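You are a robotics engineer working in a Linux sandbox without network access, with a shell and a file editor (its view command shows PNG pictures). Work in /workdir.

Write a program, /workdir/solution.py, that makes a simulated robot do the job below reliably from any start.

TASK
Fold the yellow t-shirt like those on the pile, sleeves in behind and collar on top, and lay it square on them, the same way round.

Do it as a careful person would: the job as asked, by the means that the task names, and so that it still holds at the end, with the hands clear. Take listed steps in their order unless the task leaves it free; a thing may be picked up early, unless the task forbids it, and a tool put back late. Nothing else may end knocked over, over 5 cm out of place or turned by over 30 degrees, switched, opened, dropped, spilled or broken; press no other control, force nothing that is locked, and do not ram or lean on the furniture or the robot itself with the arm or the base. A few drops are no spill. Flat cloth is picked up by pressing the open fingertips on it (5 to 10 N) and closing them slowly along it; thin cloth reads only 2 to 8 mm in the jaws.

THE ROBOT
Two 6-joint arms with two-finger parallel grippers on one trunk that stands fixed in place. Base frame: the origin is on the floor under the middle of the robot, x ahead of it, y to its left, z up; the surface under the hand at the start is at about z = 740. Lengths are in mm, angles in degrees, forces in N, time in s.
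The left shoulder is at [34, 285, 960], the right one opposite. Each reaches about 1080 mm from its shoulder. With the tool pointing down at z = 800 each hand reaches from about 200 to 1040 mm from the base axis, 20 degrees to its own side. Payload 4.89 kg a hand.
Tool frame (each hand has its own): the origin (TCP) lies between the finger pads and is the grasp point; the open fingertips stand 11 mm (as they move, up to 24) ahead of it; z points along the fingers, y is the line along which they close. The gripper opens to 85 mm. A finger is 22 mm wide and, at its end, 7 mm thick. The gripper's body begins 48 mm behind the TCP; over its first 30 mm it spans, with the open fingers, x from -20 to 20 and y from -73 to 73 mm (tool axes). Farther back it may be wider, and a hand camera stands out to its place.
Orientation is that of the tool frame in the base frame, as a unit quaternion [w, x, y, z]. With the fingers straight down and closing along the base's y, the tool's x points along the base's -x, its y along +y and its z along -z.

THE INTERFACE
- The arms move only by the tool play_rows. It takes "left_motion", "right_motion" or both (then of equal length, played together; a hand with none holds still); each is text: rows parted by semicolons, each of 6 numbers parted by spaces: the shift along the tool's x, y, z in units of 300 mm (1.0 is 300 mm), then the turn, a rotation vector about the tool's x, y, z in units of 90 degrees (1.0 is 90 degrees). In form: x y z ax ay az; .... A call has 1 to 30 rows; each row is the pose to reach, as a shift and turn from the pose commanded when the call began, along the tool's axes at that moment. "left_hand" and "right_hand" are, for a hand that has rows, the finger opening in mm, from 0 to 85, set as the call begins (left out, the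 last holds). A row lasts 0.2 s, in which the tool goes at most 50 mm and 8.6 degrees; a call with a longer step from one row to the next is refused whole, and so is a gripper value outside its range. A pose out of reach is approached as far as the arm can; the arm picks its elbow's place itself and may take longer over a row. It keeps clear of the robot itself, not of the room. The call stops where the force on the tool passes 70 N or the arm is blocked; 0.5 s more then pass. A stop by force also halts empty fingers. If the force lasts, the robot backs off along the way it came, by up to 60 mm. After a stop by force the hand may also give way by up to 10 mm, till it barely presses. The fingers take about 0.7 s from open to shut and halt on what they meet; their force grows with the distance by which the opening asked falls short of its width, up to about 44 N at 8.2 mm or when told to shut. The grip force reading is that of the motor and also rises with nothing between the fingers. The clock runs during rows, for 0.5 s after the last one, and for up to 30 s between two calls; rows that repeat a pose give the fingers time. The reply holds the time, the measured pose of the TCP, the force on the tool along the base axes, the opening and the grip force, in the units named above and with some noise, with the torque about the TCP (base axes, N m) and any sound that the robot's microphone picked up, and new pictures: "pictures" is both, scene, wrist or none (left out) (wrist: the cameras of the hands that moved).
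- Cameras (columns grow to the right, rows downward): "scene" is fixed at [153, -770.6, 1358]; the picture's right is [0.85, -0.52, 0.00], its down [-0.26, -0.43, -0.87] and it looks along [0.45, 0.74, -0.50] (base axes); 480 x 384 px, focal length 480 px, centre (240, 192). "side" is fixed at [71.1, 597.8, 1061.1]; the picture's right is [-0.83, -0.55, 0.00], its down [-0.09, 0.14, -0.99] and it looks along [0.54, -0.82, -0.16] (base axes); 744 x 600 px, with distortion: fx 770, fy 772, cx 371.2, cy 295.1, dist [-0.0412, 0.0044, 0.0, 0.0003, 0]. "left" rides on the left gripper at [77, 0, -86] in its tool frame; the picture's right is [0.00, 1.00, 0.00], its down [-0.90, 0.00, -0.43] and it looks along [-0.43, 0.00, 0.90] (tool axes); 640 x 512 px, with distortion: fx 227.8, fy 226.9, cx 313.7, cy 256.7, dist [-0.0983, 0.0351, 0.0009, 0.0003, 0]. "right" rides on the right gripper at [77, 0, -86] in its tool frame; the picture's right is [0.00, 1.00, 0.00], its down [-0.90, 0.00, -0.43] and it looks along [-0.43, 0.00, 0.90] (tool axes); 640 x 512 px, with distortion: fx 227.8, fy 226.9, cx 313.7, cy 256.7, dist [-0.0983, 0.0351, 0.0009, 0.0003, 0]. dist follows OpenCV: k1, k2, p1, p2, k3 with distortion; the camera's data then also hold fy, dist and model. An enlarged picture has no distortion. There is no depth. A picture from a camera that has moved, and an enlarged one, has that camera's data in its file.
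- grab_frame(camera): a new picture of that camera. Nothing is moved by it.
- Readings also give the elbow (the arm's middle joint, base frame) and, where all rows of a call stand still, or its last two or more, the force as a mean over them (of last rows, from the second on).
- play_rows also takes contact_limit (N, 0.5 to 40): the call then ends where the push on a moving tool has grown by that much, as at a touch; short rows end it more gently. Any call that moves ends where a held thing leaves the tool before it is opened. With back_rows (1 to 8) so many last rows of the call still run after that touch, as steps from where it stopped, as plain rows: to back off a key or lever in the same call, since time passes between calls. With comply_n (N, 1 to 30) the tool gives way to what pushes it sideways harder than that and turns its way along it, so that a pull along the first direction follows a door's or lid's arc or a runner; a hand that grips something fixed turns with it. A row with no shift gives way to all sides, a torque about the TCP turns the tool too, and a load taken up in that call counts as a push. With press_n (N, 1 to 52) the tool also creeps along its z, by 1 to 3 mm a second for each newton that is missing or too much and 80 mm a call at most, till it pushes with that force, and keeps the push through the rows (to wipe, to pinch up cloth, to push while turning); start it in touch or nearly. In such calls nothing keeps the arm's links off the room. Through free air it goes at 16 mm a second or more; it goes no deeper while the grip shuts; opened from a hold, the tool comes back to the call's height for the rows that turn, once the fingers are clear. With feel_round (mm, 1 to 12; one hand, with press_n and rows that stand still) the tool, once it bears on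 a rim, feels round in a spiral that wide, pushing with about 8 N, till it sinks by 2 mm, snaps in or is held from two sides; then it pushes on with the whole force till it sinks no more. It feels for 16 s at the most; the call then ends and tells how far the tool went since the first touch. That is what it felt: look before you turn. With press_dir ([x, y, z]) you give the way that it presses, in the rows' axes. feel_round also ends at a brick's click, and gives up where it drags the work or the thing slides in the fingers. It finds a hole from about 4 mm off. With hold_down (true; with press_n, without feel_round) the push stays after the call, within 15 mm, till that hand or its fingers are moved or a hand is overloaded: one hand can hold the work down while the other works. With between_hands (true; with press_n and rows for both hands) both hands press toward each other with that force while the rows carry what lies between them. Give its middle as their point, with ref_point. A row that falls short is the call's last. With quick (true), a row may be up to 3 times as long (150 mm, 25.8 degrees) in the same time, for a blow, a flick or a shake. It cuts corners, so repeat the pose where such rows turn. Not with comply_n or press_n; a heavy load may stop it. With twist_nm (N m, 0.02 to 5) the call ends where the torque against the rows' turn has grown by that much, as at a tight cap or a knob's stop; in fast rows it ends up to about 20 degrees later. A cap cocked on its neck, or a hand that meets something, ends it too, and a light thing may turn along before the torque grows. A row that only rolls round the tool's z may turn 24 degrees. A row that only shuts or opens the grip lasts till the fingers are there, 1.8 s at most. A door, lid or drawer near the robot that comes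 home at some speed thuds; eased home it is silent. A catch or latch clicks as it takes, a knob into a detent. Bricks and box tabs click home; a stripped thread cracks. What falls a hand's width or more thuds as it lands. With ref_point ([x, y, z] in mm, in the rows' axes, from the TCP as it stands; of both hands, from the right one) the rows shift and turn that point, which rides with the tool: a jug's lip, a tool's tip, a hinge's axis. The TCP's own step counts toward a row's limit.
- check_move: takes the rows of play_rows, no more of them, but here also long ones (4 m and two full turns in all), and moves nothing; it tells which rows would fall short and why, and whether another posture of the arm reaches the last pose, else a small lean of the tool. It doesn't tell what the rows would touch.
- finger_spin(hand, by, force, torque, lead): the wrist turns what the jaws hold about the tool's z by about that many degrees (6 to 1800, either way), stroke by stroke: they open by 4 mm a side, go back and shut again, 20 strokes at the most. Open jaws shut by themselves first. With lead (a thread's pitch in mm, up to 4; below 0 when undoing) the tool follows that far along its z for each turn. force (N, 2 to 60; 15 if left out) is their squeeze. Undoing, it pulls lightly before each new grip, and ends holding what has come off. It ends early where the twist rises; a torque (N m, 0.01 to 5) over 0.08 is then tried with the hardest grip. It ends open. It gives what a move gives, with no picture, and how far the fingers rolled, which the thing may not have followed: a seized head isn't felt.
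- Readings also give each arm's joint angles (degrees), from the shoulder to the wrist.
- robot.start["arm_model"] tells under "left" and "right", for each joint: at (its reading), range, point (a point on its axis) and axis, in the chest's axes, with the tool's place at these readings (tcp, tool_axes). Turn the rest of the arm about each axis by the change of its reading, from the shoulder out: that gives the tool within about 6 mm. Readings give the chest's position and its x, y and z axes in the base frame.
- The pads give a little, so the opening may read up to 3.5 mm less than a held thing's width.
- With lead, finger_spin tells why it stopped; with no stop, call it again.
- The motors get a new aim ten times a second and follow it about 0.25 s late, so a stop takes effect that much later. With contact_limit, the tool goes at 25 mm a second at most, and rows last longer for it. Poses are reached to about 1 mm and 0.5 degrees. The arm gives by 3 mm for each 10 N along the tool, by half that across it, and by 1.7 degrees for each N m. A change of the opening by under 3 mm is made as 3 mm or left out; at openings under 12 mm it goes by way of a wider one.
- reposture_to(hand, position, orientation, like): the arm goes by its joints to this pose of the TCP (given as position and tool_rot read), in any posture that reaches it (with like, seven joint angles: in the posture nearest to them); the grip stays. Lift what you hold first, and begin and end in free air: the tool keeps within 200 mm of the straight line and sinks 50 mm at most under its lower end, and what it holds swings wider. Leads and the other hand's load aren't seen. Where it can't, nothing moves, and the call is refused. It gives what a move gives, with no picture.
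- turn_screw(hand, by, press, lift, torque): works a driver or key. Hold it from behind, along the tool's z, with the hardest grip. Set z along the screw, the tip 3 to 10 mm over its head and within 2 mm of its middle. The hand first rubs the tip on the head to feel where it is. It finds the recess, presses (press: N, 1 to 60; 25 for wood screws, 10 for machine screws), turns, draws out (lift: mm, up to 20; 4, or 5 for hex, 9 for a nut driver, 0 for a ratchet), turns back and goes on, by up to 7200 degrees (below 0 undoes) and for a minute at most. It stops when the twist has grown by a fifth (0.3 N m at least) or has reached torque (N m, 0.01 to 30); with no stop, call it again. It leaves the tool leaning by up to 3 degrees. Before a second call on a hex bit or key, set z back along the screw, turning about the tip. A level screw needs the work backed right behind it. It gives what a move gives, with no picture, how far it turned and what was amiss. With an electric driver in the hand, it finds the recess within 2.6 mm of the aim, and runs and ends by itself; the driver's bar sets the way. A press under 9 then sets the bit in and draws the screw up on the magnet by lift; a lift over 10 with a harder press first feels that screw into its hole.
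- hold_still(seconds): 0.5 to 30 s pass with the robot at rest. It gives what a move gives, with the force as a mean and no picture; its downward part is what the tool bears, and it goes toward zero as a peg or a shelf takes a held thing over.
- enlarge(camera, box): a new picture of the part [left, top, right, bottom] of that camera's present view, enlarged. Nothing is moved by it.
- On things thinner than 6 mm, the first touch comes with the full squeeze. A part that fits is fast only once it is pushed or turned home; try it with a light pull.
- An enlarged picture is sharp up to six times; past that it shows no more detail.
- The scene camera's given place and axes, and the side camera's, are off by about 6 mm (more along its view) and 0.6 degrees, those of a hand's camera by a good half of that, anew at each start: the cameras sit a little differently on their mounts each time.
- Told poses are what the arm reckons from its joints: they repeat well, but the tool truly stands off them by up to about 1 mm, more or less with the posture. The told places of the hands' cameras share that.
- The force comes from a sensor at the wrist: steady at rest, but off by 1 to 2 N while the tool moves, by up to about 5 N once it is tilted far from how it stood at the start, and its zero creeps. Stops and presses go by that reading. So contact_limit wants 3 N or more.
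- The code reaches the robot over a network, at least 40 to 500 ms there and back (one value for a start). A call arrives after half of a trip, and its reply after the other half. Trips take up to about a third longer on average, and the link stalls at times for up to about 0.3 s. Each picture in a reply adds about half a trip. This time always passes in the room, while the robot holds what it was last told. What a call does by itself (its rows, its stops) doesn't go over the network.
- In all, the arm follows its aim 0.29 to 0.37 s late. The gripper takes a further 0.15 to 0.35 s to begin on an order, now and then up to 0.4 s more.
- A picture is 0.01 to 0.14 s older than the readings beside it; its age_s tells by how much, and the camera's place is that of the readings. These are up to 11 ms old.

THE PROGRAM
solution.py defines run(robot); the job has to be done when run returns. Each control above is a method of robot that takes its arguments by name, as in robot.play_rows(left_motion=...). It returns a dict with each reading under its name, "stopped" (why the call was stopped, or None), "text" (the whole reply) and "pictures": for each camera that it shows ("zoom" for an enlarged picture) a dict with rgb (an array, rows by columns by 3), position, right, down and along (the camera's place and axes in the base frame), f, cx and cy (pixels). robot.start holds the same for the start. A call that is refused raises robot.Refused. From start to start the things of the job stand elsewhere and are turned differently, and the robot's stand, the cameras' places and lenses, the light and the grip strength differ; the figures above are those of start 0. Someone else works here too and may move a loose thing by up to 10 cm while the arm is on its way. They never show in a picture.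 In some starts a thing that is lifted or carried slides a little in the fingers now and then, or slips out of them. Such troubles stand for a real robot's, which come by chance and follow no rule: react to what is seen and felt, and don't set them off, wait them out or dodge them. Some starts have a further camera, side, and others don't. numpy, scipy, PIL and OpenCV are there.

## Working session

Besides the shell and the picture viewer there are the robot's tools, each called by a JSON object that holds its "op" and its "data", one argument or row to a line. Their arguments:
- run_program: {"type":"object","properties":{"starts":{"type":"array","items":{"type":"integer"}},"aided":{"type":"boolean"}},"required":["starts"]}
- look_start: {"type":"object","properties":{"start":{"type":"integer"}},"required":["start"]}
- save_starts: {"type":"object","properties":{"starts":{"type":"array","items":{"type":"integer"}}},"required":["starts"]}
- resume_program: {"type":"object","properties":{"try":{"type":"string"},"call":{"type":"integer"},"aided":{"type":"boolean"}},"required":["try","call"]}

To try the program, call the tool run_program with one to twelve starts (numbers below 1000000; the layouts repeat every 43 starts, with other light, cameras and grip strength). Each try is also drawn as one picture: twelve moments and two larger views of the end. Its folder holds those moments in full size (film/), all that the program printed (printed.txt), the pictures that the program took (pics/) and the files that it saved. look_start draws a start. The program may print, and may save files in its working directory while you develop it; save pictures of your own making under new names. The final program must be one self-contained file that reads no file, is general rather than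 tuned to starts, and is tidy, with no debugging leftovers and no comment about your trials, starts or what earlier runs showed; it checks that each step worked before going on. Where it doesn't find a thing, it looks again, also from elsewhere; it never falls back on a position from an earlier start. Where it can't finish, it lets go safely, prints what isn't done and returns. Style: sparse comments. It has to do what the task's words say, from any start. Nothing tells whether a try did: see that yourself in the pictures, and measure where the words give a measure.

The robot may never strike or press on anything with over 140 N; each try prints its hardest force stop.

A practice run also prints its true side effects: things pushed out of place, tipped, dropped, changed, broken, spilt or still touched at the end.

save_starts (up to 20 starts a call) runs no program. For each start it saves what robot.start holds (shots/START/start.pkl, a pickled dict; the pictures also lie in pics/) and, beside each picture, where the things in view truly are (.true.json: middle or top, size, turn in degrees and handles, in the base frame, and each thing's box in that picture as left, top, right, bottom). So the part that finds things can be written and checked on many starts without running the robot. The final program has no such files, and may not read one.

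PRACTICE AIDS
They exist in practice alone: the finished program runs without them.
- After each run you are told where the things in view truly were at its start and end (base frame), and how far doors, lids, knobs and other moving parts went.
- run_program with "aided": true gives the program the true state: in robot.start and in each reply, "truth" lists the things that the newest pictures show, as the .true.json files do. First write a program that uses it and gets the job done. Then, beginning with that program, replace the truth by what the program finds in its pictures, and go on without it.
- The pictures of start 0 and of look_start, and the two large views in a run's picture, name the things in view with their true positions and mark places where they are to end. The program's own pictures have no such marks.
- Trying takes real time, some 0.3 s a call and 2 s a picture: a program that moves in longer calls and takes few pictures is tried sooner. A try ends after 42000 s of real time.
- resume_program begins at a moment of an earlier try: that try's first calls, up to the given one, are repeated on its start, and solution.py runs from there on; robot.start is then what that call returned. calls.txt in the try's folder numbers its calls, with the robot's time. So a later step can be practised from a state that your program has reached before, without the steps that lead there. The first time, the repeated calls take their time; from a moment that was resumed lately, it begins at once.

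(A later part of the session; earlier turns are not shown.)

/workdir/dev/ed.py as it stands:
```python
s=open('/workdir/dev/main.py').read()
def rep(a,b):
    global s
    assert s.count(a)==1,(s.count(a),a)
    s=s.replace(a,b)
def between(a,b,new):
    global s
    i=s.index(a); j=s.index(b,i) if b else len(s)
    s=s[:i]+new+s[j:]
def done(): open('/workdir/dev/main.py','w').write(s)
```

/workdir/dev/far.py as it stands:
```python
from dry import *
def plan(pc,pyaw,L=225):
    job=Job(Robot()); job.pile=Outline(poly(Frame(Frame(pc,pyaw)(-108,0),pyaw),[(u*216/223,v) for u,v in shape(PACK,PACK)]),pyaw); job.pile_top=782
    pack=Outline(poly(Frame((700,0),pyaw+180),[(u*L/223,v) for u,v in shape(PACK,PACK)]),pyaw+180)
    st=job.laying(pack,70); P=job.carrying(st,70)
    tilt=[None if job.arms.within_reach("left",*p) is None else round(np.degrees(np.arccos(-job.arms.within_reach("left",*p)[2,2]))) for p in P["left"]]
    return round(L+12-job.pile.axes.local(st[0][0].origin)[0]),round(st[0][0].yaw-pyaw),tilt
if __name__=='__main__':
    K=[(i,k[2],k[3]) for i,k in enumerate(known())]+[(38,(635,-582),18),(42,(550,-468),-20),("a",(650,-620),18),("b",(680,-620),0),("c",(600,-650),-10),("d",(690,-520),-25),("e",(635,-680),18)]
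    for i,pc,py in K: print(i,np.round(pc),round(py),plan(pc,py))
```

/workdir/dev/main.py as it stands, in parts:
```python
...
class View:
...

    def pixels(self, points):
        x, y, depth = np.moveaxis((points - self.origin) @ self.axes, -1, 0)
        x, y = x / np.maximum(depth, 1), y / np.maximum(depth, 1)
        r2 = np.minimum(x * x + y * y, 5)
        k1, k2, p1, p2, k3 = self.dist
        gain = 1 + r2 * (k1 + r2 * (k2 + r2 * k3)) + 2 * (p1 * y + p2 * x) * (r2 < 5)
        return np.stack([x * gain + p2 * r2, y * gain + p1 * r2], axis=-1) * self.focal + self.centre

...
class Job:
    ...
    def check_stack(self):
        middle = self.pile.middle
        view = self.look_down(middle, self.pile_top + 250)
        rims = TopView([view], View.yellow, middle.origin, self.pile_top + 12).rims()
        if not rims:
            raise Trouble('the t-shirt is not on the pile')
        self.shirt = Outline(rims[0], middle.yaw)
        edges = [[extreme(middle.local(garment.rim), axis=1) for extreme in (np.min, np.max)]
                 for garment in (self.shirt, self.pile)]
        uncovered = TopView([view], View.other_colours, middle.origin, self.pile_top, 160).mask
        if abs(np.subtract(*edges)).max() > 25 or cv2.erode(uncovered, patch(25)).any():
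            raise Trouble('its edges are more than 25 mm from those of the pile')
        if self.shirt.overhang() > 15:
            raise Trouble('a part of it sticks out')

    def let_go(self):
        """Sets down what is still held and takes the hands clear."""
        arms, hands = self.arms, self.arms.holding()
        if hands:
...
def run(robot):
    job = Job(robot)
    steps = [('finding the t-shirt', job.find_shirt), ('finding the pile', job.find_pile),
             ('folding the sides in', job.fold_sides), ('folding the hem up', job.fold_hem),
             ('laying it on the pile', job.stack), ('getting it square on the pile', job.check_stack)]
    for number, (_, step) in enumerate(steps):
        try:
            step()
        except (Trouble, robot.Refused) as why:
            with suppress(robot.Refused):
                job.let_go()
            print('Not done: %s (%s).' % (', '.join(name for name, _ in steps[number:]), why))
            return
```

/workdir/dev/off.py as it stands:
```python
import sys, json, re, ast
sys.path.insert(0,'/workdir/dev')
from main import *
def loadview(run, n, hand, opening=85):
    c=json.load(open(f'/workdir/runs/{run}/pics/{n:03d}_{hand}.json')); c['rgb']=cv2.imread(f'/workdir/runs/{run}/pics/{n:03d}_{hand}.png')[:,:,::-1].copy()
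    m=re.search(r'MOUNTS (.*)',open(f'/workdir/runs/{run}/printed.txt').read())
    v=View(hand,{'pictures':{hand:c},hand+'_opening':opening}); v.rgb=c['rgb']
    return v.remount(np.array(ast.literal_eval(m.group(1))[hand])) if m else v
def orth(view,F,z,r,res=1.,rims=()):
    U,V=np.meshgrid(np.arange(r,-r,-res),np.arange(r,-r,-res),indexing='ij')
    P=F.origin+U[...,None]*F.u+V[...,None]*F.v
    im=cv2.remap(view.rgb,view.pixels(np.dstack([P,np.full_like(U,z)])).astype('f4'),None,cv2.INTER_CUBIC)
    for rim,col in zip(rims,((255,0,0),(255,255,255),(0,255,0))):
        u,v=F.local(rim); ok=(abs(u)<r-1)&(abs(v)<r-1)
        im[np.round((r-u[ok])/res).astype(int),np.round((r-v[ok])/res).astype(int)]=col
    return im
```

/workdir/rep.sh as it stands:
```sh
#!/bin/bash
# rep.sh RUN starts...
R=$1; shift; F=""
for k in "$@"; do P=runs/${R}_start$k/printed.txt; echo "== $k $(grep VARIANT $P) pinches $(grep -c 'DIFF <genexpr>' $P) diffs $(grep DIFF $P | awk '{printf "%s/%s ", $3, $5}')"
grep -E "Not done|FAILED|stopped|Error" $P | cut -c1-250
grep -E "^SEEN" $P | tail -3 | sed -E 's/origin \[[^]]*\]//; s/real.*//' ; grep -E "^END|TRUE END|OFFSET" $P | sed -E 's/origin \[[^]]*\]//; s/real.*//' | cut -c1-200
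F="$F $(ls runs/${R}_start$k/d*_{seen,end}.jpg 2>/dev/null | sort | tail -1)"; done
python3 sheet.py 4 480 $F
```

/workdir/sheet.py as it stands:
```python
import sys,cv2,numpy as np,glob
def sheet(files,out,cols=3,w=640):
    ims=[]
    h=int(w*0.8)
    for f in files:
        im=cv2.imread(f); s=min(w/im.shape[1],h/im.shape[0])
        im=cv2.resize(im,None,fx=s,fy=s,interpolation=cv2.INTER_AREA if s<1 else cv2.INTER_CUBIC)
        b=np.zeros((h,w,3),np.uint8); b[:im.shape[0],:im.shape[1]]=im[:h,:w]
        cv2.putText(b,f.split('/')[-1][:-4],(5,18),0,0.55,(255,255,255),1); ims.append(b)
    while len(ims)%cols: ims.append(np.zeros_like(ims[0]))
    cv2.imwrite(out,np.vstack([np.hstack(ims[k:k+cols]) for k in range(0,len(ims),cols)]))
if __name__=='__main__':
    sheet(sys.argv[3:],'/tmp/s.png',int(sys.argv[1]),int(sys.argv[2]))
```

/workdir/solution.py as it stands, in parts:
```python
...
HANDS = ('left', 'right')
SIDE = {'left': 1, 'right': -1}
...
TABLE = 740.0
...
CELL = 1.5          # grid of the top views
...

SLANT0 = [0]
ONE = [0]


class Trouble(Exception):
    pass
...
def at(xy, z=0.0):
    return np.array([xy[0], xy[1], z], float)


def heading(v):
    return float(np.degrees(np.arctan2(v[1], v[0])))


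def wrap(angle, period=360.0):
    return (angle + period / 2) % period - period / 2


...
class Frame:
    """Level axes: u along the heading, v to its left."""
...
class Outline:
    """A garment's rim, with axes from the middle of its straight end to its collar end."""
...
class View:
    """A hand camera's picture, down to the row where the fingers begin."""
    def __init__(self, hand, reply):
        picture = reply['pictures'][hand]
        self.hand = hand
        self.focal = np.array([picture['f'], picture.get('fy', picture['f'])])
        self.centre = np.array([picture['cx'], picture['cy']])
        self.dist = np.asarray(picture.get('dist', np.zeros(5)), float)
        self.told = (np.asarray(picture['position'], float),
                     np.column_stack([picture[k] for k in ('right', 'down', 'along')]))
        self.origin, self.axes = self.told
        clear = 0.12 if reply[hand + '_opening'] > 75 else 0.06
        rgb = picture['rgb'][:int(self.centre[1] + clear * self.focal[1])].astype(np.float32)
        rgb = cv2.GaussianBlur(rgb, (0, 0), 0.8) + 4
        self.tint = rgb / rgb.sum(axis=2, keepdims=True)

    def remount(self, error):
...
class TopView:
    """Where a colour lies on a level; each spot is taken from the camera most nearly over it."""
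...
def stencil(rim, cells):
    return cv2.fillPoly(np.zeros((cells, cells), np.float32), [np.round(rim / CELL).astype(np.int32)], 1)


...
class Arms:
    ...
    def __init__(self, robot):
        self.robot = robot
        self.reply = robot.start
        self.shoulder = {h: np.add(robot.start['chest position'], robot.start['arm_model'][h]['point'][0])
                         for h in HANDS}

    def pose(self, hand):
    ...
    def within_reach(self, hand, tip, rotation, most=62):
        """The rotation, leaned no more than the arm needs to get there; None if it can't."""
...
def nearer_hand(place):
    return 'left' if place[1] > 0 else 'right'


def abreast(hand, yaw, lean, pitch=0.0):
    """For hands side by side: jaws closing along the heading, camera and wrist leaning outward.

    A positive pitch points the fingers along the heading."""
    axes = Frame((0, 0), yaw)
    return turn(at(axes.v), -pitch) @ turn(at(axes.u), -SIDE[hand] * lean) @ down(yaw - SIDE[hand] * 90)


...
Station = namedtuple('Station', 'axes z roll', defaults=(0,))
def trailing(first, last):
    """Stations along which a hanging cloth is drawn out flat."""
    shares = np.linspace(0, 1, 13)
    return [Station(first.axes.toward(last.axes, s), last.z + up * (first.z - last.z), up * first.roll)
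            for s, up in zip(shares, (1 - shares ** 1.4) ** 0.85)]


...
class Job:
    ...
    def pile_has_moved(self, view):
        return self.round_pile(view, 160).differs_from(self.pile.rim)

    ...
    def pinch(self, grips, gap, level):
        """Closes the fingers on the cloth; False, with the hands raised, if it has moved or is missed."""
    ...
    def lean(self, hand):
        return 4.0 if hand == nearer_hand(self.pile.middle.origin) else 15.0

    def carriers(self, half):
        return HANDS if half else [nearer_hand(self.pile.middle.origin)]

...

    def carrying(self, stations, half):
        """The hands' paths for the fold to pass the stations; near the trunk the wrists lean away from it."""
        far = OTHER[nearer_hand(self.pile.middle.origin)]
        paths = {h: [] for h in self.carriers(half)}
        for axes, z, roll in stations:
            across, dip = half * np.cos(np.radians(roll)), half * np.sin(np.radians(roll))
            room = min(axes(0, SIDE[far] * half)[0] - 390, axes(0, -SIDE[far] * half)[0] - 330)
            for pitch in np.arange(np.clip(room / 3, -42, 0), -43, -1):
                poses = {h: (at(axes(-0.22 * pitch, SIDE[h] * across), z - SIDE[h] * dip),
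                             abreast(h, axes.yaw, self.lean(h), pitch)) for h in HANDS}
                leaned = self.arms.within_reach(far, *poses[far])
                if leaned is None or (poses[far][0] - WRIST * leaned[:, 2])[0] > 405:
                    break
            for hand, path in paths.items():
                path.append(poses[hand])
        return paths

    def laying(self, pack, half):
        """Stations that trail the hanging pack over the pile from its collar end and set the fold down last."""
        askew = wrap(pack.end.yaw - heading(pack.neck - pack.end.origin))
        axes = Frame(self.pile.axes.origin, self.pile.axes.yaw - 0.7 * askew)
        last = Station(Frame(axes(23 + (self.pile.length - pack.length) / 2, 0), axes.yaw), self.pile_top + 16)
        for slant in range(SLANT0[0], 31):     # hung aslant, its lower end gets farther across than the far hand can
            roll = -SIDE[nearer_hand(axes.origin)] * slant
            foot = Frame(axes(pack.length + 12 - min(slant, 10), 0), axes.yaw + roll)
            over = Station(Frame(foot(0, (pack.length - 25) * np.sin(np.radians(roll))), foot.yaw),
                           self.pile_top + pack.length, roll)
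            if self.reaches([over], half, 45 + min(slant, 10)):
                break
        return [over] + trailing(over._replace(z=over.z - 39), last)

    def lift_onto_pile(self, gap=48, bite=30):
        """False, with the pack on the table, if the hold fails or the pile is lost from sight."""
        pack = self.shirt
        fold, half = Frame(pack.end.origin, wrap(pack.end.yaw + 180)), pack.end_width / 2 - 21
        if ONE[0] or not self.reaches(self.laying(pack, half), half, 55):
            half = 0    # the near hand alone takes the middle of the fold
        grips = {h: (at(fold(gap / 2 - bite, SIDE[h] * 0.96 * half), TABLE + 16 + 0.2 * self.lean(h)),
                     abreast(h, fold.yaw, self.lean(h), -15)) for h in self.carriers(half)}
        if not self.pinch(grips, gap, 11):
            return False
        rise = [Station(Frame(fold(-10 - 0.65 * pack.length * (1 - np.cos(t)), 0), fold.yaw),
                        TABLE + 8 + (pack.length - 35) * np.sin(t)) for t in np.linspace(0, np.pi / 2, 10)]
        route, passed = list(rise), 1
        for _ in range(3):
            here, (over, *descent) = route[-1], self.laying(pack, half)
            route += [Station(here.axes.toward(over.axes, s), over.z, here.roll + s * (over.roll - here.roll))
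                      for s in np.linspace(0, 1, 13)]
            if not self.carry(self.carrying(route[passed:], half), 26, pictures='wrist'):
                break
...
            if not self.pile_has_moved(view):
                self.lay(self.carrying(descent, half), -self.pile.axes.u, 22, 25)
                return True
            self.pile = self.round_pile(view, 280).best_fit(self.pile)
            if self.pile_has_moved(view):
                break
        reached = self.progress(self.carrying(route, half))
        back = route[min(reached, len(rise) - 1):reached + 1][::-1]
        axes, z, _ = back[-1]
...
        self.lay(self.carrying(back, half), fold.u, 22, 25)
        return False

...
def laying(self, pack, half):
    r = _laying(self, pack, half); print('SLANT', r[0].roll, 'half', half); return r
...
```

```bash
cd /workdir && bash rep.sh 021 124 81 38 26 1 6 9 14 10 5 7 29 | grep -vE '^SEEN|TRUE END' | cut -c1-170; grep -H SLANT runs/021_*/printed.txt | cut -c1-80
```

```text
== 124 VARIANT 38 [0] [False] pinches 0 diffs 0/10 0/10 0/10 3/10 0/10 0/10 0/12 3/20 3/10 0/10 3/12 
OFFSET [0, 1] -0.3
END  yaw 18.9 endyaw 0.4 L 229.1 W 187.6 endW 179.3 over 5.3 neck [229, 4] 
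== 81 VARIANT 38 [0] [False] pinches 0 diffs 0/10 0/10 3/10 3/10 0/10 0/10 0/12 6/20 3/10 3/10 3/12 
OFFSET [1, 0] 0.2
END  yaw 19.4 endyaw -1.5 L 228.1 W 180.6 endW 172.2 over 4.1 neck [228, 1] 
== 38 VARIANT 38 [0] [False] pinches 0 diffs 0/10 0/10 0/10 3/10 0/10 0/10 0/12 3/20 3/10 0/10 3/12 
OFFSET [-1, 3] -0.6
END  yaw 18.8 endyaw -1.4 L 236.4 W 183.2 endW 175.7 over 4.6 neck [236, 4] 
== 26 VARIANT 26 [0] [False] pinches 0 diffs 0/10 3/10 0/10 3/10 3/10 0/10 0/12 6/20 3/10 0/10 3/12 
OFFSET [-1, 2] -0.3
END  yaw -25.8 endyaw -0.8 L 229.4 W 184.6 endW 177.0 over 3.3 neck [229, 1] 
== 1 VARIANT 1 [12] [False] pinches 0 diffs 0/10 0/10 0/10 3/10 0/10 3/10 0/12 6/20 3/10 3/10 3/12 
Not done: getting it square on the pile (its edges are more than 25 mm from those of the pile).
OFFSET [-1, 8] 3.4
END  yaw -11.4 endyaw -2.9 L 237.2 W 190.3 endW 180.0 over 12.3 neck [237, -3] 
== 6 VARIANT 6 [12] [False] pinches 0 diffs 0/10 3/10 0/10 3/10 0/10 0/10 0/12 6/20 0/10 3/10 3/12 
OFFSET [0, 2] 3.0
END  yaw -13.3 endyaw -2.5 L 224.5 W 179.7 endW 175.2 over 4.3 neck [225, -1] 
== 9 VARIANT 9 [20] [False] pinches 0 diffs 0/10 0/10 0/10 0/10 0/10 3/10 0/12 3/20 3/10 0/10 3/12 
Not done: getting it square on the pile (its edges are more than 25 mm from those of the pile).
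OFFSET [-1, 15] 9.4
END  yaw -16.8 endyaw -9.8 L 233.1 W 186.1 endW 178.0 over 11.2 neck [233, -5] 
== 14 VARIANT 14 [20] [False] pinches 0 diffs 0/10 3/10 0/10 0/10 0/10 0/10 0/12 6/20 3/10 0/10 3/12 
Not done: getting it square on the pile (its edges are more than 25 mm from those of the pile).
OFFSET [4, 12] 5.1
END  yaw 3.8 endyaw -3.8 L 236.8 W 192.5 endW 177.7 over 5.8 neck [237, 3] 
== 10 VARIANT 10 [0] [True] pinches 0 diffs 0/10 0/10 0/10 0/10 0/10 0/10 0/12 3/20 6/10 3/12 
Not done: getting it square on the pile (its edges are more than 25 mm from those of the pile).
OFFSET [23, -3] -1.3
END  yaw 18.7 endyaw 5.3 L 245.0 W 149.4 endW 156.1 over 10.6 neck [245, -4] 
== 5 VARIANT 5 [0] [True] pinches 0 diffs 0/10 0/10 0/10 3/10 0/10 3/10 0/12 3/20 0/10 3/12 
OFFSET [8, 0] 0.2
END  yaw 18.3 endyaw -3.2 L 233.5 W 170.8 endW 161.6 over 4.4 neck [234, 7] 
== 7 VARIANT 7 [0] [True] pinches 0 diffs 0/10 3/10 0/10 3/10 0/10 0/10 0/12 6/20 3/10 3/12 
Not done: getting it square on the pile (its edges are more than 25 mm from those of the pile).
OFFSET [20, -11] -7.2
END  yaw 16.6 endyaw -1.6 L 236.8 W 155.6 endW 152.3 over 8.1 neck [237, 15] 
== 29 VARIANT 29 [0] [True] pinches 0 diffs 3/10 0/10 3/10 0/10 0/10 0/10 0/12 3/20 3/10 3/12 
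OFFSET [13, -2] 1.5
END  yaw 31.4 endyaw -7.9 L 228.7 W 156.2 endW 128.3 over 15.0 neck [229, -20] 
runs/021_start1/printed.txt:SLANT 12 half 70.55821810838216
runs/021_start1/printed.txt:SLANT 12 half 70.55821810838216
runs/021_start10/printed.txt:SLANT 0 half 0
runs/021_start124/printed.txt:SLANT 5 half 70.34995702134921
runs/021_start124/printed.txt:SLANT 5 half 70.34995702134921
runs/021_start14/printed.txt:SLANT 20 half 69.25584733531821
runs/021_start14/printed.txt:SLANT 20 half 69.25584733531821
runs/021_start26/printed.txt:SLANT 9 half 71.6204704358669
runs/021_start26/printed.txt:SLANT 9 half 71.6204704358669
runs/021_start29/printed.txt:SLANT 0 half 0
runs/021_start38/printed.txt:SLANT 6 half 71.92499645458166
runs/021_start38/printed.txt:SLANT 6 half 71.92499645458166
runs/021_start5/printed.txt:SLANT 0 half 0
runs/021_start6/printed.txt:SLANT 12 half 70.35203693159849
runs/021_start6/printed.txt:SLANT 12 half 70.35203693159849
runs/021_start7/printed.txt:SLANT 0 half 0
runs/021_start81/printed.txt:SLANT 5 half 64.77628987952588
runs/021_start81/printed.txt:SLANT 5 half 64.77628987952588
runs/021_start9/printed.txt:SLANT 20 half 71.41127083428101
runs/021_start9/printed.txt:SLANT 20 half 71.41127083428101
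```

View /tmp/s.png

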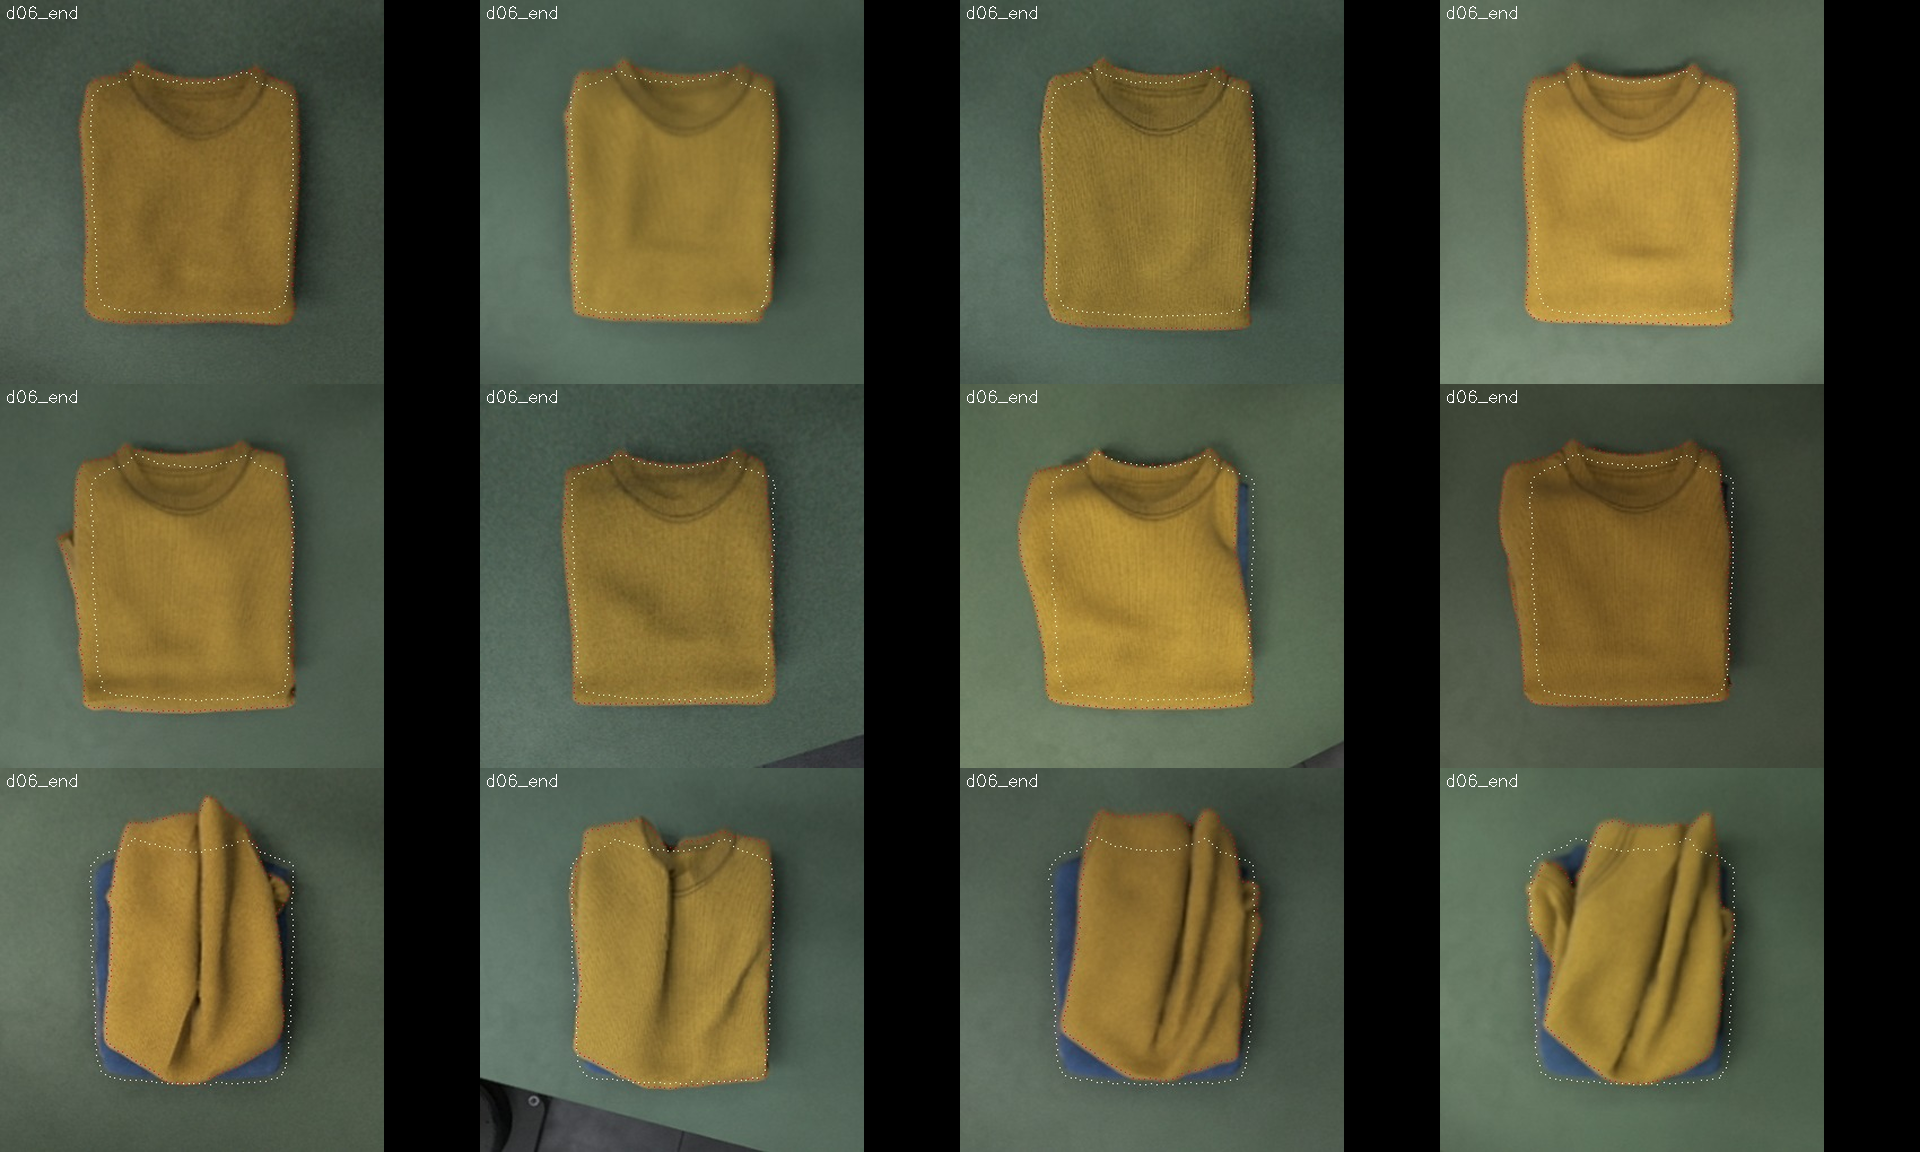

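```bash
cd /workdir/dev && cat > /tmp/e.py <<'E'
from ed import *
rep("SLANT0 = [0]\nONE = [0]\n\n\n","")
between('    def carriers(self, half):','    def carrying(self, stations, half):','')
rep("for h in self.carriers(half)}\n        for axes, z, roll","for h in HANDS}\n        for axes, z, roll")
between('    def laying(self, pack, half):','    def lift_onto_pile','''    def laying(self, pack, half):
        """Stations that trail the hanging pack over the pile from its collar end and set the fold down last.

        Where the far hand lacks reach, the pack hangs aslant, so that its lower end gets farther than the hands."""
        askew = wrap(pack.end.yaw - heading(pack.neck - pack.end.origin))
        inward = -SIDE[nearer_hand(self.pile.middle.origin)]
        for short in range(45):
            slant = min(short, 10)
            axes = Frame(self.pile.axes(0, inward * (short - slant) / 4), self.pile.axes.yaw - 0.7 * askew)
            foot = Frame(axes(pack.length + 12 - short, 0), axes.yaw + inward * slant)
            over = Station(Frame(foot(0, inward * (pack.length - 25) * np.sin(np.radians(slant))), foot.yaw),
                           self.pile_top + pack.length, inward * slant)
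            last = Station(Frame(axes(23 + (self.pile.length - pack.length) / 2, 0), axes.yaw), self.pile_top + 16)
            stations = [over] + trailing(over._replace(z=over.z - 39), last)
            if all(self.arms.within_reach(hand, *pose, most=45 + slant) is not None
                   for hand, path in self.carrying(stations, half).items() for pose in path):
                return stations
        return None

''')
between('''        if ONE[0] or not self.reaches''','''        if not self.pinch(grips, gap, 11):''','''        stations = self.laying(pack, half)
        if not stations:
            raise Trouble('the pile is out of reach of one hand')
        grips = {h: (at(fold(gap / 2 - bite, SIDE[h] * (half - 3)), TABLE + 16 + 0.2 * self.lean(h)),
                     abreast(h, fold.yaw, self.lean(h), -15)) for h in HANDS}
''')
rep("            here, (over, *descent) = route[-1], self.laying(pack, half)\n","            here, (over, *descent) = route[-1], stations\n")
rep('''            if self.pile_has_moved(view):
                break
        reached''','''            stations = self.laying(pack, half)
            if self.pile_has_moved(view) or not stations:
                break
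        reached''')
rep('''        self.tint = rgb / rgb.sum(axis=2, keepdims=True)
''','''        self.light = rgb.sum(axis=2)
        self.tint = rgb / self.light[..., None]
''')
done()
E
PYTHONPATH=. python /tmp/e.py; cp main_v19.py ../solution.py
sed -i 's/st=job.laying(pack,70); P=/st=job.laying(pack,70)\n    if not st: return "unreachable"\n    P=/' far.py; time python far.py | awk '!/\(0, 0,/'
cat > crease.py <<'E'
from off import *
import glob,os
for d in sorted(glob.glob('/workdir/runs/0[12][01589]_*')):
    run=os.path.basename(d)
    if int(run[:3])<18: continue
    ns=sorted(int(os.path.basename(f)[:3]) for f in glob.glob(d+'/pics/*_right.json'))
    v=loadview(run,ns[-1],'right'); mid=v.origin[:2]
    rims=TopView([v],View.yellow,mid,794).rims()
    if not rims: print(run,'none'); continue
    yaw=heading(v.axes[:,2]); o=Outline(rims[0],yaw)
    body=np.array([o.axes(u,s*(o.width/2-22)) for u,s in ((20,1),(o.length-80,1),(o.length-80,-1),(20,-1))])
    out=[]
    for th in (.9,.85,.8,.7):
        t=TopView([v],lambda v:v.light<th*cv2.morphologyEx(v.light,cv2.MORPH_CLOSE,np.ones((15,15),np.uint8)),o.middle.origin,794,160)
        out.append(int((t.mask*stencil(body-t.corner,len(t.mask))).sum()*CELL**2))
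    print(run,out,end=' | ')
E
python crease.py
```

```text
11 [ 524. -505.] -18 (1, 1, [55, 53, 49, 44, 39, 36, 32, 29, 26, 22, 20, 17, 15, 15])
26 [ 648. -449.] -26 (16, 10, [62, 60, 53, 48, 44, 40, 36, 32, 29, 26, 23, 21, 19, 17])
38 [ 635 -582] 18 (8, 6, [63, 61, 59, 56, 54, 53, 51, 50, 49, 48, 47, 46, 46, 46])
a [ 650 -620] 18 unreachable
b [ 680 -620] 0 unreachable
c [ 600 -650] -10 unreachable
d [ 690 -520] -25 unreachable
e [ 635 -680] 18 unreachable
018_start129 [139, 0, 0, 0] | 018_start133 [54, 0, 0, 0] | 018_start134 [324, 24, 0, 0] | 018_start136 [355, 6, 0, 0] | 018_start139 [92, 0, 0, 0] | 018_start149 [36, 0, 0, 0] | 018_start151 [2, 0, 0, 0] | 018_start153 [54, 0, 0, 0] | 018_start155 [36, 0, 0, 0] | 018_start158 [0, 0, 0, 0] | 018_start195 [207, 0, 0, 0] | 018_start199 [479, 56, 0, 0] | 019_start30 [4, 0, 0, 0] | 019_start31 [33, 0, 0, 0] | 019_start32 [4, 0, 0, 0] | 019_start33 [0, 0, 0, 0] | 019_start34 [4, 0, 0, 0] | 019_start35 [423, 9, 0, 0] | 019_start36 [0, 0, 0, 0] | 019_start37 [0, 0, 0, 0] | 019_start38 [126, 0, 0, 0] | 019_start39 [33, 0, 0, 0] | 019_start40 [47, 0, 0, 0] | 019_start41 [0, 0, 0, 0] | 020_start1003 [0, 0, 0, 0] | 020_start124 [762, 184, 29, 0] | 020_start2047 [121, 0, 0, 0] | 020_start3111 [47, 0, 0, 0] | 020_start42 [0, 0, 0, 0] | 020_start4260 [0, 0, 0, 0] | 020_start5319 [0, 0, 0, 0] | 020_start6402 [81, 0, 0, 0] | 020_start7555 [2, 0, 0, 0] | 020_start81 [0, 0, 0, 0] | 020_start8688 [0, 0, 0, 0] | 020_start9721 [67, 0, 0, 0] | 021_start1 [166, 0, 0, 0] | 021_start10 [3732, 3039, 2513, 1584] | 021_start124 [60, 0, 0, 0] | 021_start14 [9, 0, 0, 0] | 021_start26 [157, 0, 0, 0] | 021_start29 [3962, 3168, 2621, 1743] | 021_start38 [2, 0, 0, 0] | 021_start5 [2277, 1568, 1174, 648] | 021_start6 [177, 4, 0, 0] | 021_start7 [3861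, 3064, 2439, 1336] | 021_start81 [29, 0, 0, 0] | 021_start9 [96, 2, 0, 0] | 
real	0m12.883s
user	0m12.903s
sys	0m0.076s
```

```bash
cd /workdir/dev && cat > /tmp/e.py <<'E'
from ed import *
rep('''    def pixels(self, points):
''','''    def creases(self):
        return self.light < 0.85 * cv2.morphologyEx(self.light, cv2.MORPH_CLOSE, np.ones((15, 15), np.uint8))

    def pixels(self, points):
''')
rep('''            raise Trouble('a part of it sticks out')
''','''            raise Trouble('a part of it sticks out')
        below_collar = TopView([view], View.creases, self.shirt.axes(85, 0), self.pile_top + 12, 50)
        if below_collar.mask.sum() * CELL ** 2 > 120:
            raise Trouble('it does not lie smooth')
''')
rep("('getting it square on the pile', job.check_stack)","('getting it neat on the pile', job.check_stack)")
done()
E
PYTHONPATH=. python /tmp/e.py
cat > crease.py <<'E'
from off import *
import glob,os
for d in sorted(glob.glob('/workdir/runs/0[12]*_*')):
    run=os.path.basename(d)
    if int(run[:3])<int(sys.argv[1]): continue
    ns=sorted(int(os.path.basename(f)[:3]) for f in glob.glob(d+'/pics/*_right.json'))
    v=loadview(run,ns[-1],'right'); o=Outline(TopView([v],View.yellow,v.origin[:2],794).rims()[0],heading(v.axes[:,2]))
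    a=int(TopView([v],View.creases,o.axes(85,0),794,50).mask.sum()*CELL**2)
    if a: print(run,a,end=' | ')
E
python crease.py 18; echo; timeout 500 python dry.py 60 | cut -c1-220; cp main.py ../solution.py; awk 'length>120' main.py; python -m pyflakes main.py 2>/dev/null; diff main_v19.py main.py | grep '^>' 
```

```text
019_start35 6 | 020_start124 144 | 021_start10 2207 | 021_start29 2389 | 021_start5 994 | 021_start6 11 | 021_start7 2088 | 
look_down n<20: 0 n<35: 1 known [(0, (36, 'fing', 'sh')), (16, (46, 'fing', 'sh')), (4, (46, 'fing', 'sh'))]
       (31, 'fing', 'sh', [293, -356, 887], [263, -565, 887]) ([573.0, -29.0], -22, [369.0, -528.0], -9)
       (35, 'fing', 'sh', [240, -332, 873], [236, -477, 873]) ([538.0, -61.0], -7, [344.0, -415.0], -1)
fold_sides/f/fold_side/pinch-1 n<20: 1 n<35: 3 known [(0, (42, 'cam', 'sh')), (10, (45, 'cam', 'upper')), (5, (48, 'w3', 'fore'))]
       (9, 'cam', 'sh', [257, -253, 822], [513, -472, 822]) ([506.0, -188.0], -23, [492.0, -626.0], 12)
       (22, 'cam', 'upper', [306, -279, 905], [615, -572, 905]) ([517.0, -213.0], -3, [507.0, -633.0], 12)
fold_sides/f/fold_side/pinch/press-1 n<20: 0 n<35: 1 known [(5, (51, 'w3', 'fore')), (10, (62, 'w2', 'upper')), (0, (68, 'w2', 'upper'))]
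       (26, 'w3', 'fore', [593, -211, 746], [905, -120, 746]) ([685.0, 31.0], 31, [568.0, -464.0], 30)
       (40, 'w2', 'upper', [306, -362, 746], [615, -461, 746]) ([517.0, -213.0], -3, [507.0, -633.0], 12)
fold_sides/f/fold_side/fold_over-1 n<20: 0 n<35: 1 known [(5, (59, 'w3', 'fore')), (0, (65, 'cam', 'sh')), (10, (65, 'w2', 'upper'))]
       (34, 'w3', 'w2', [514, 93, 771], [737, 294, 798]) ([658.0, 237.0], 31, [657.0, -305.0], 10)
       (35, 'w3', 'fore', [592, -208, 755], [902, -116, 770]) ([685.0, 31.0], 31, [568.0, -464.0], 30)
fold_sides/f/fold_side/fold_over/lay-1 n<20: 0 n<35: 1 known [(22, (53, 'w3', 'w2')), (24, (76, 'w3', 'w2')), (7, (77, 'w3', 'fore'))]
       (23, 'w3', 'w2', [490, 134, 802], [709, 340, 802]) ([658.0, 237.0], 31, [657.0, -305.0], 10)
       (53, 'w3', 'fore', [500, -186, 752], [763, -39, 752]) ([676.0, -86.0], 17, [687.0, -461.0], 31)
fold_sides/see_shirt/yellow_rim/look_from-1 n<20: 1 n<35: 1 known [(22, (48, 'w3', 'w2')), (24, (59, 'w3', 'w2')), (5, (64, 'w3', 'w2'))]
       (19, 'w3', 'w2', [493, 150, 882], [710, 326, 882]) ([658.0, 237.0], 31, [657.0, -305.0], 10)
       (48, 'w3', 'w2', [445, 161, 883], [693, 295, 883]) ([625.0, 218.0], 21, [616.0, -327.0], -3.0)
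fold_sides/f/fold_side/fold_over1 n<20: 0 n<35: 0 known [(15, (62, 'fore', 'w3')), (27, (79, 'fore', 'w3')), (21, (93, 'fore', 'w3'))]
       (46, 'fore', 'w3', [801, 36, 756], [521, 150, 752]) ([711.0, 90.0], -9, [540.0, -386.0], -15)
       (53, 'fore', 'w3', [760, 47, 756], [484, 170, 752]) ([672.0, 104.0], -11, [526.0, -366.0], -26)
fold_sides/f/fold_side/fold_over/lay1 n<20: 0 n<35: 0 known [(15, (62, 'fore', 'w3')), (27, (79, 'fore', 'w3')), (21, (93, 'fore', 'w3'))]
       (46, 'fore', 'w3', [801, 36, 756], [521, 150, 752]) ([711.0, 90.0], -9, [540.0, -386.0], -15)
       (53, 'fore', 'w3', [752, 5, 806], [476, 129, 802]) ([672.0, 104.0], -11, [526.0, -366.0], -26)
fold_sides/see_shirt/yellow_rim/look_from1 n<20: 0 n<35: 0 known [(15, (57, 'fore', 'w3')), (27, (70, 'w2', 'w3')), (21, (78, 'w2', 'w3'))]
       (42, 'fore', 'w3', [794, -6, 848], [514, 108, 847]) ([711.0, 90.0], -9, [540.0, -386.0], -15)
       (45, 'fore', 'w3', [752, 5, 848], [476, 129, 847]) ([672.0, 104.0], -11, [526.0, -366.0], -26)
stack/lift_onto_pile/lay n<20: 0 n<35: 0 known [(0, (50, 'fing', 'sh')), (18, (52, 'w3', 'w2')), (16, (55, 'fing', 'sh'))]
       (41, 'fing', 'sh', [236, -346, 848], [234, -480, 848]) ([538.0, -61.0], -7, [344.0, -415.0], -1)
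       (43, 'w3', 'w2', [430, -440, 848], [503, -553, 848]) ([633.0, 57.0], 0, [566.0, -432.0], 33)
>         self.light = rgb.sum(axis=2)
>         self.tint = rgb / self.light[..., None]
>     def creases(self):
>         return self.light < 0.85 * cv2.morphologyEx(self.light, cv2.MORPH_CLOSE, np.ones((15, 15), np.uint8))
> 
> # Where the middle of an edge held by both hands is; a positive roll raises its right end.
> Station = namedtuple('Station', 'axes z roll', defaults=(0,))
> 
> 
>     """Stations along which a hanging cloth is drawn out flat."""
>     shares = np.linspace(0, 1, 13)
>     return [Station(first.axes.toward(last.axes, s), last.z + up * (first.z - last.z), up * first.roll)
>             for s, up in zip(shares, (1 - shares ** 1.4) ** 0.85)]
>         for axes, z, roll in stations:
>             across, dip = half * np.cos(np.radians(roll)), half * np.sin(np.radians(roll))
>                 poses = {h: (at(axes(-0.22 * pitch, SIDE[h] * across), z - SIDE[h] * dip),
>                              abreast(h, axes.yaw, self.lean(h), pitch)) for h in HANDS}
>             for hand, path in paths.items():
>                 path.append(poses[hand])
>         """Stations that trail the hanging pack over the pile from its collar end and set the fold down last.
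> 
>         Where the far hand lacks reach, the pack hangs aslant, so that its lower end gets farther than the hands."""
>         inward = -SIDE[nearer_hand(self.pile.middle.origin)]
>         for short in range(45):
>             slant = min(short, 10)
>             axes = Frame(self.pile.axes(0, inward * (short - slant) / 4), self.pile.axes.yaw - 0.7 * askew)
>             foot = Frame(axes(pack.length + 12 - short, 0), axes.yaw + inward * slant)
>             over = Station(Frame(foot(0, inward * (pack.length - 25) * np.sin(np.radians(slant))), foot.yaw),
>                            self.pile_top + pack.length, inward * slant)
>             last = Station(Frame(axes(23 + (self.pile.length - pack.length) / 2, 0), axes.yaw), self.pile_top + 16)
>             stations = [over] + trailing(over._replace(z=over.z - 39), last)
>             if all(self.arms.within_reach(hand, *pose, most=45 + slant) is not None
>                    for hand, path in self.carrying(stations, half).items() for pose in path):
>                 return stations
>         return None
>         stations = self.laying(pack, half)
>         if not stations:
>             raise Trouble('the pile is out of reach of one hand')
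>         rise = [Station(Frame(fold(-10 - 0.65 * pack.length * (1 - np.cos(t)), 0), fold.yaw),
>                         TABLE + 8 + (pack.length - 35) * np.sin(t)) for t in np.linspace(0, np.pi / 2, 10)]
>             here, (over, *descent) = route[-1], stations
>             route += [Station(here.axes.toward(over.axes, s), over.z, here.roll + s * (over.roll - here.roll))
>                       for s in np.linspace(0, 1, 13)]
>             view, passed = self.views([nearer_hand(self.pile.middle.origin)])[0], len(route)
>             stations = self.laying(pack, half)
>             if self.pile_has_moved(view) or not stations:
>         axes, z, _ = back[-1]
>         back += trailing(back[-1], Station(Frame(axes(1.15 * (z - TABLE), 0), axes.yaw), TABLE + 16))
>         below_collar = TopView([view], View.creases, self.shirt.axes(85, 0), self.pile_top + 12, 50)
>         if below_collar.mask.sum() * CELL ** 2 > 120:
>             raise Trouble('it does not lie smooth')
>              ('laying it on the pile', job.stack), ('getting it neat on the pile', job.check_stack)]
```

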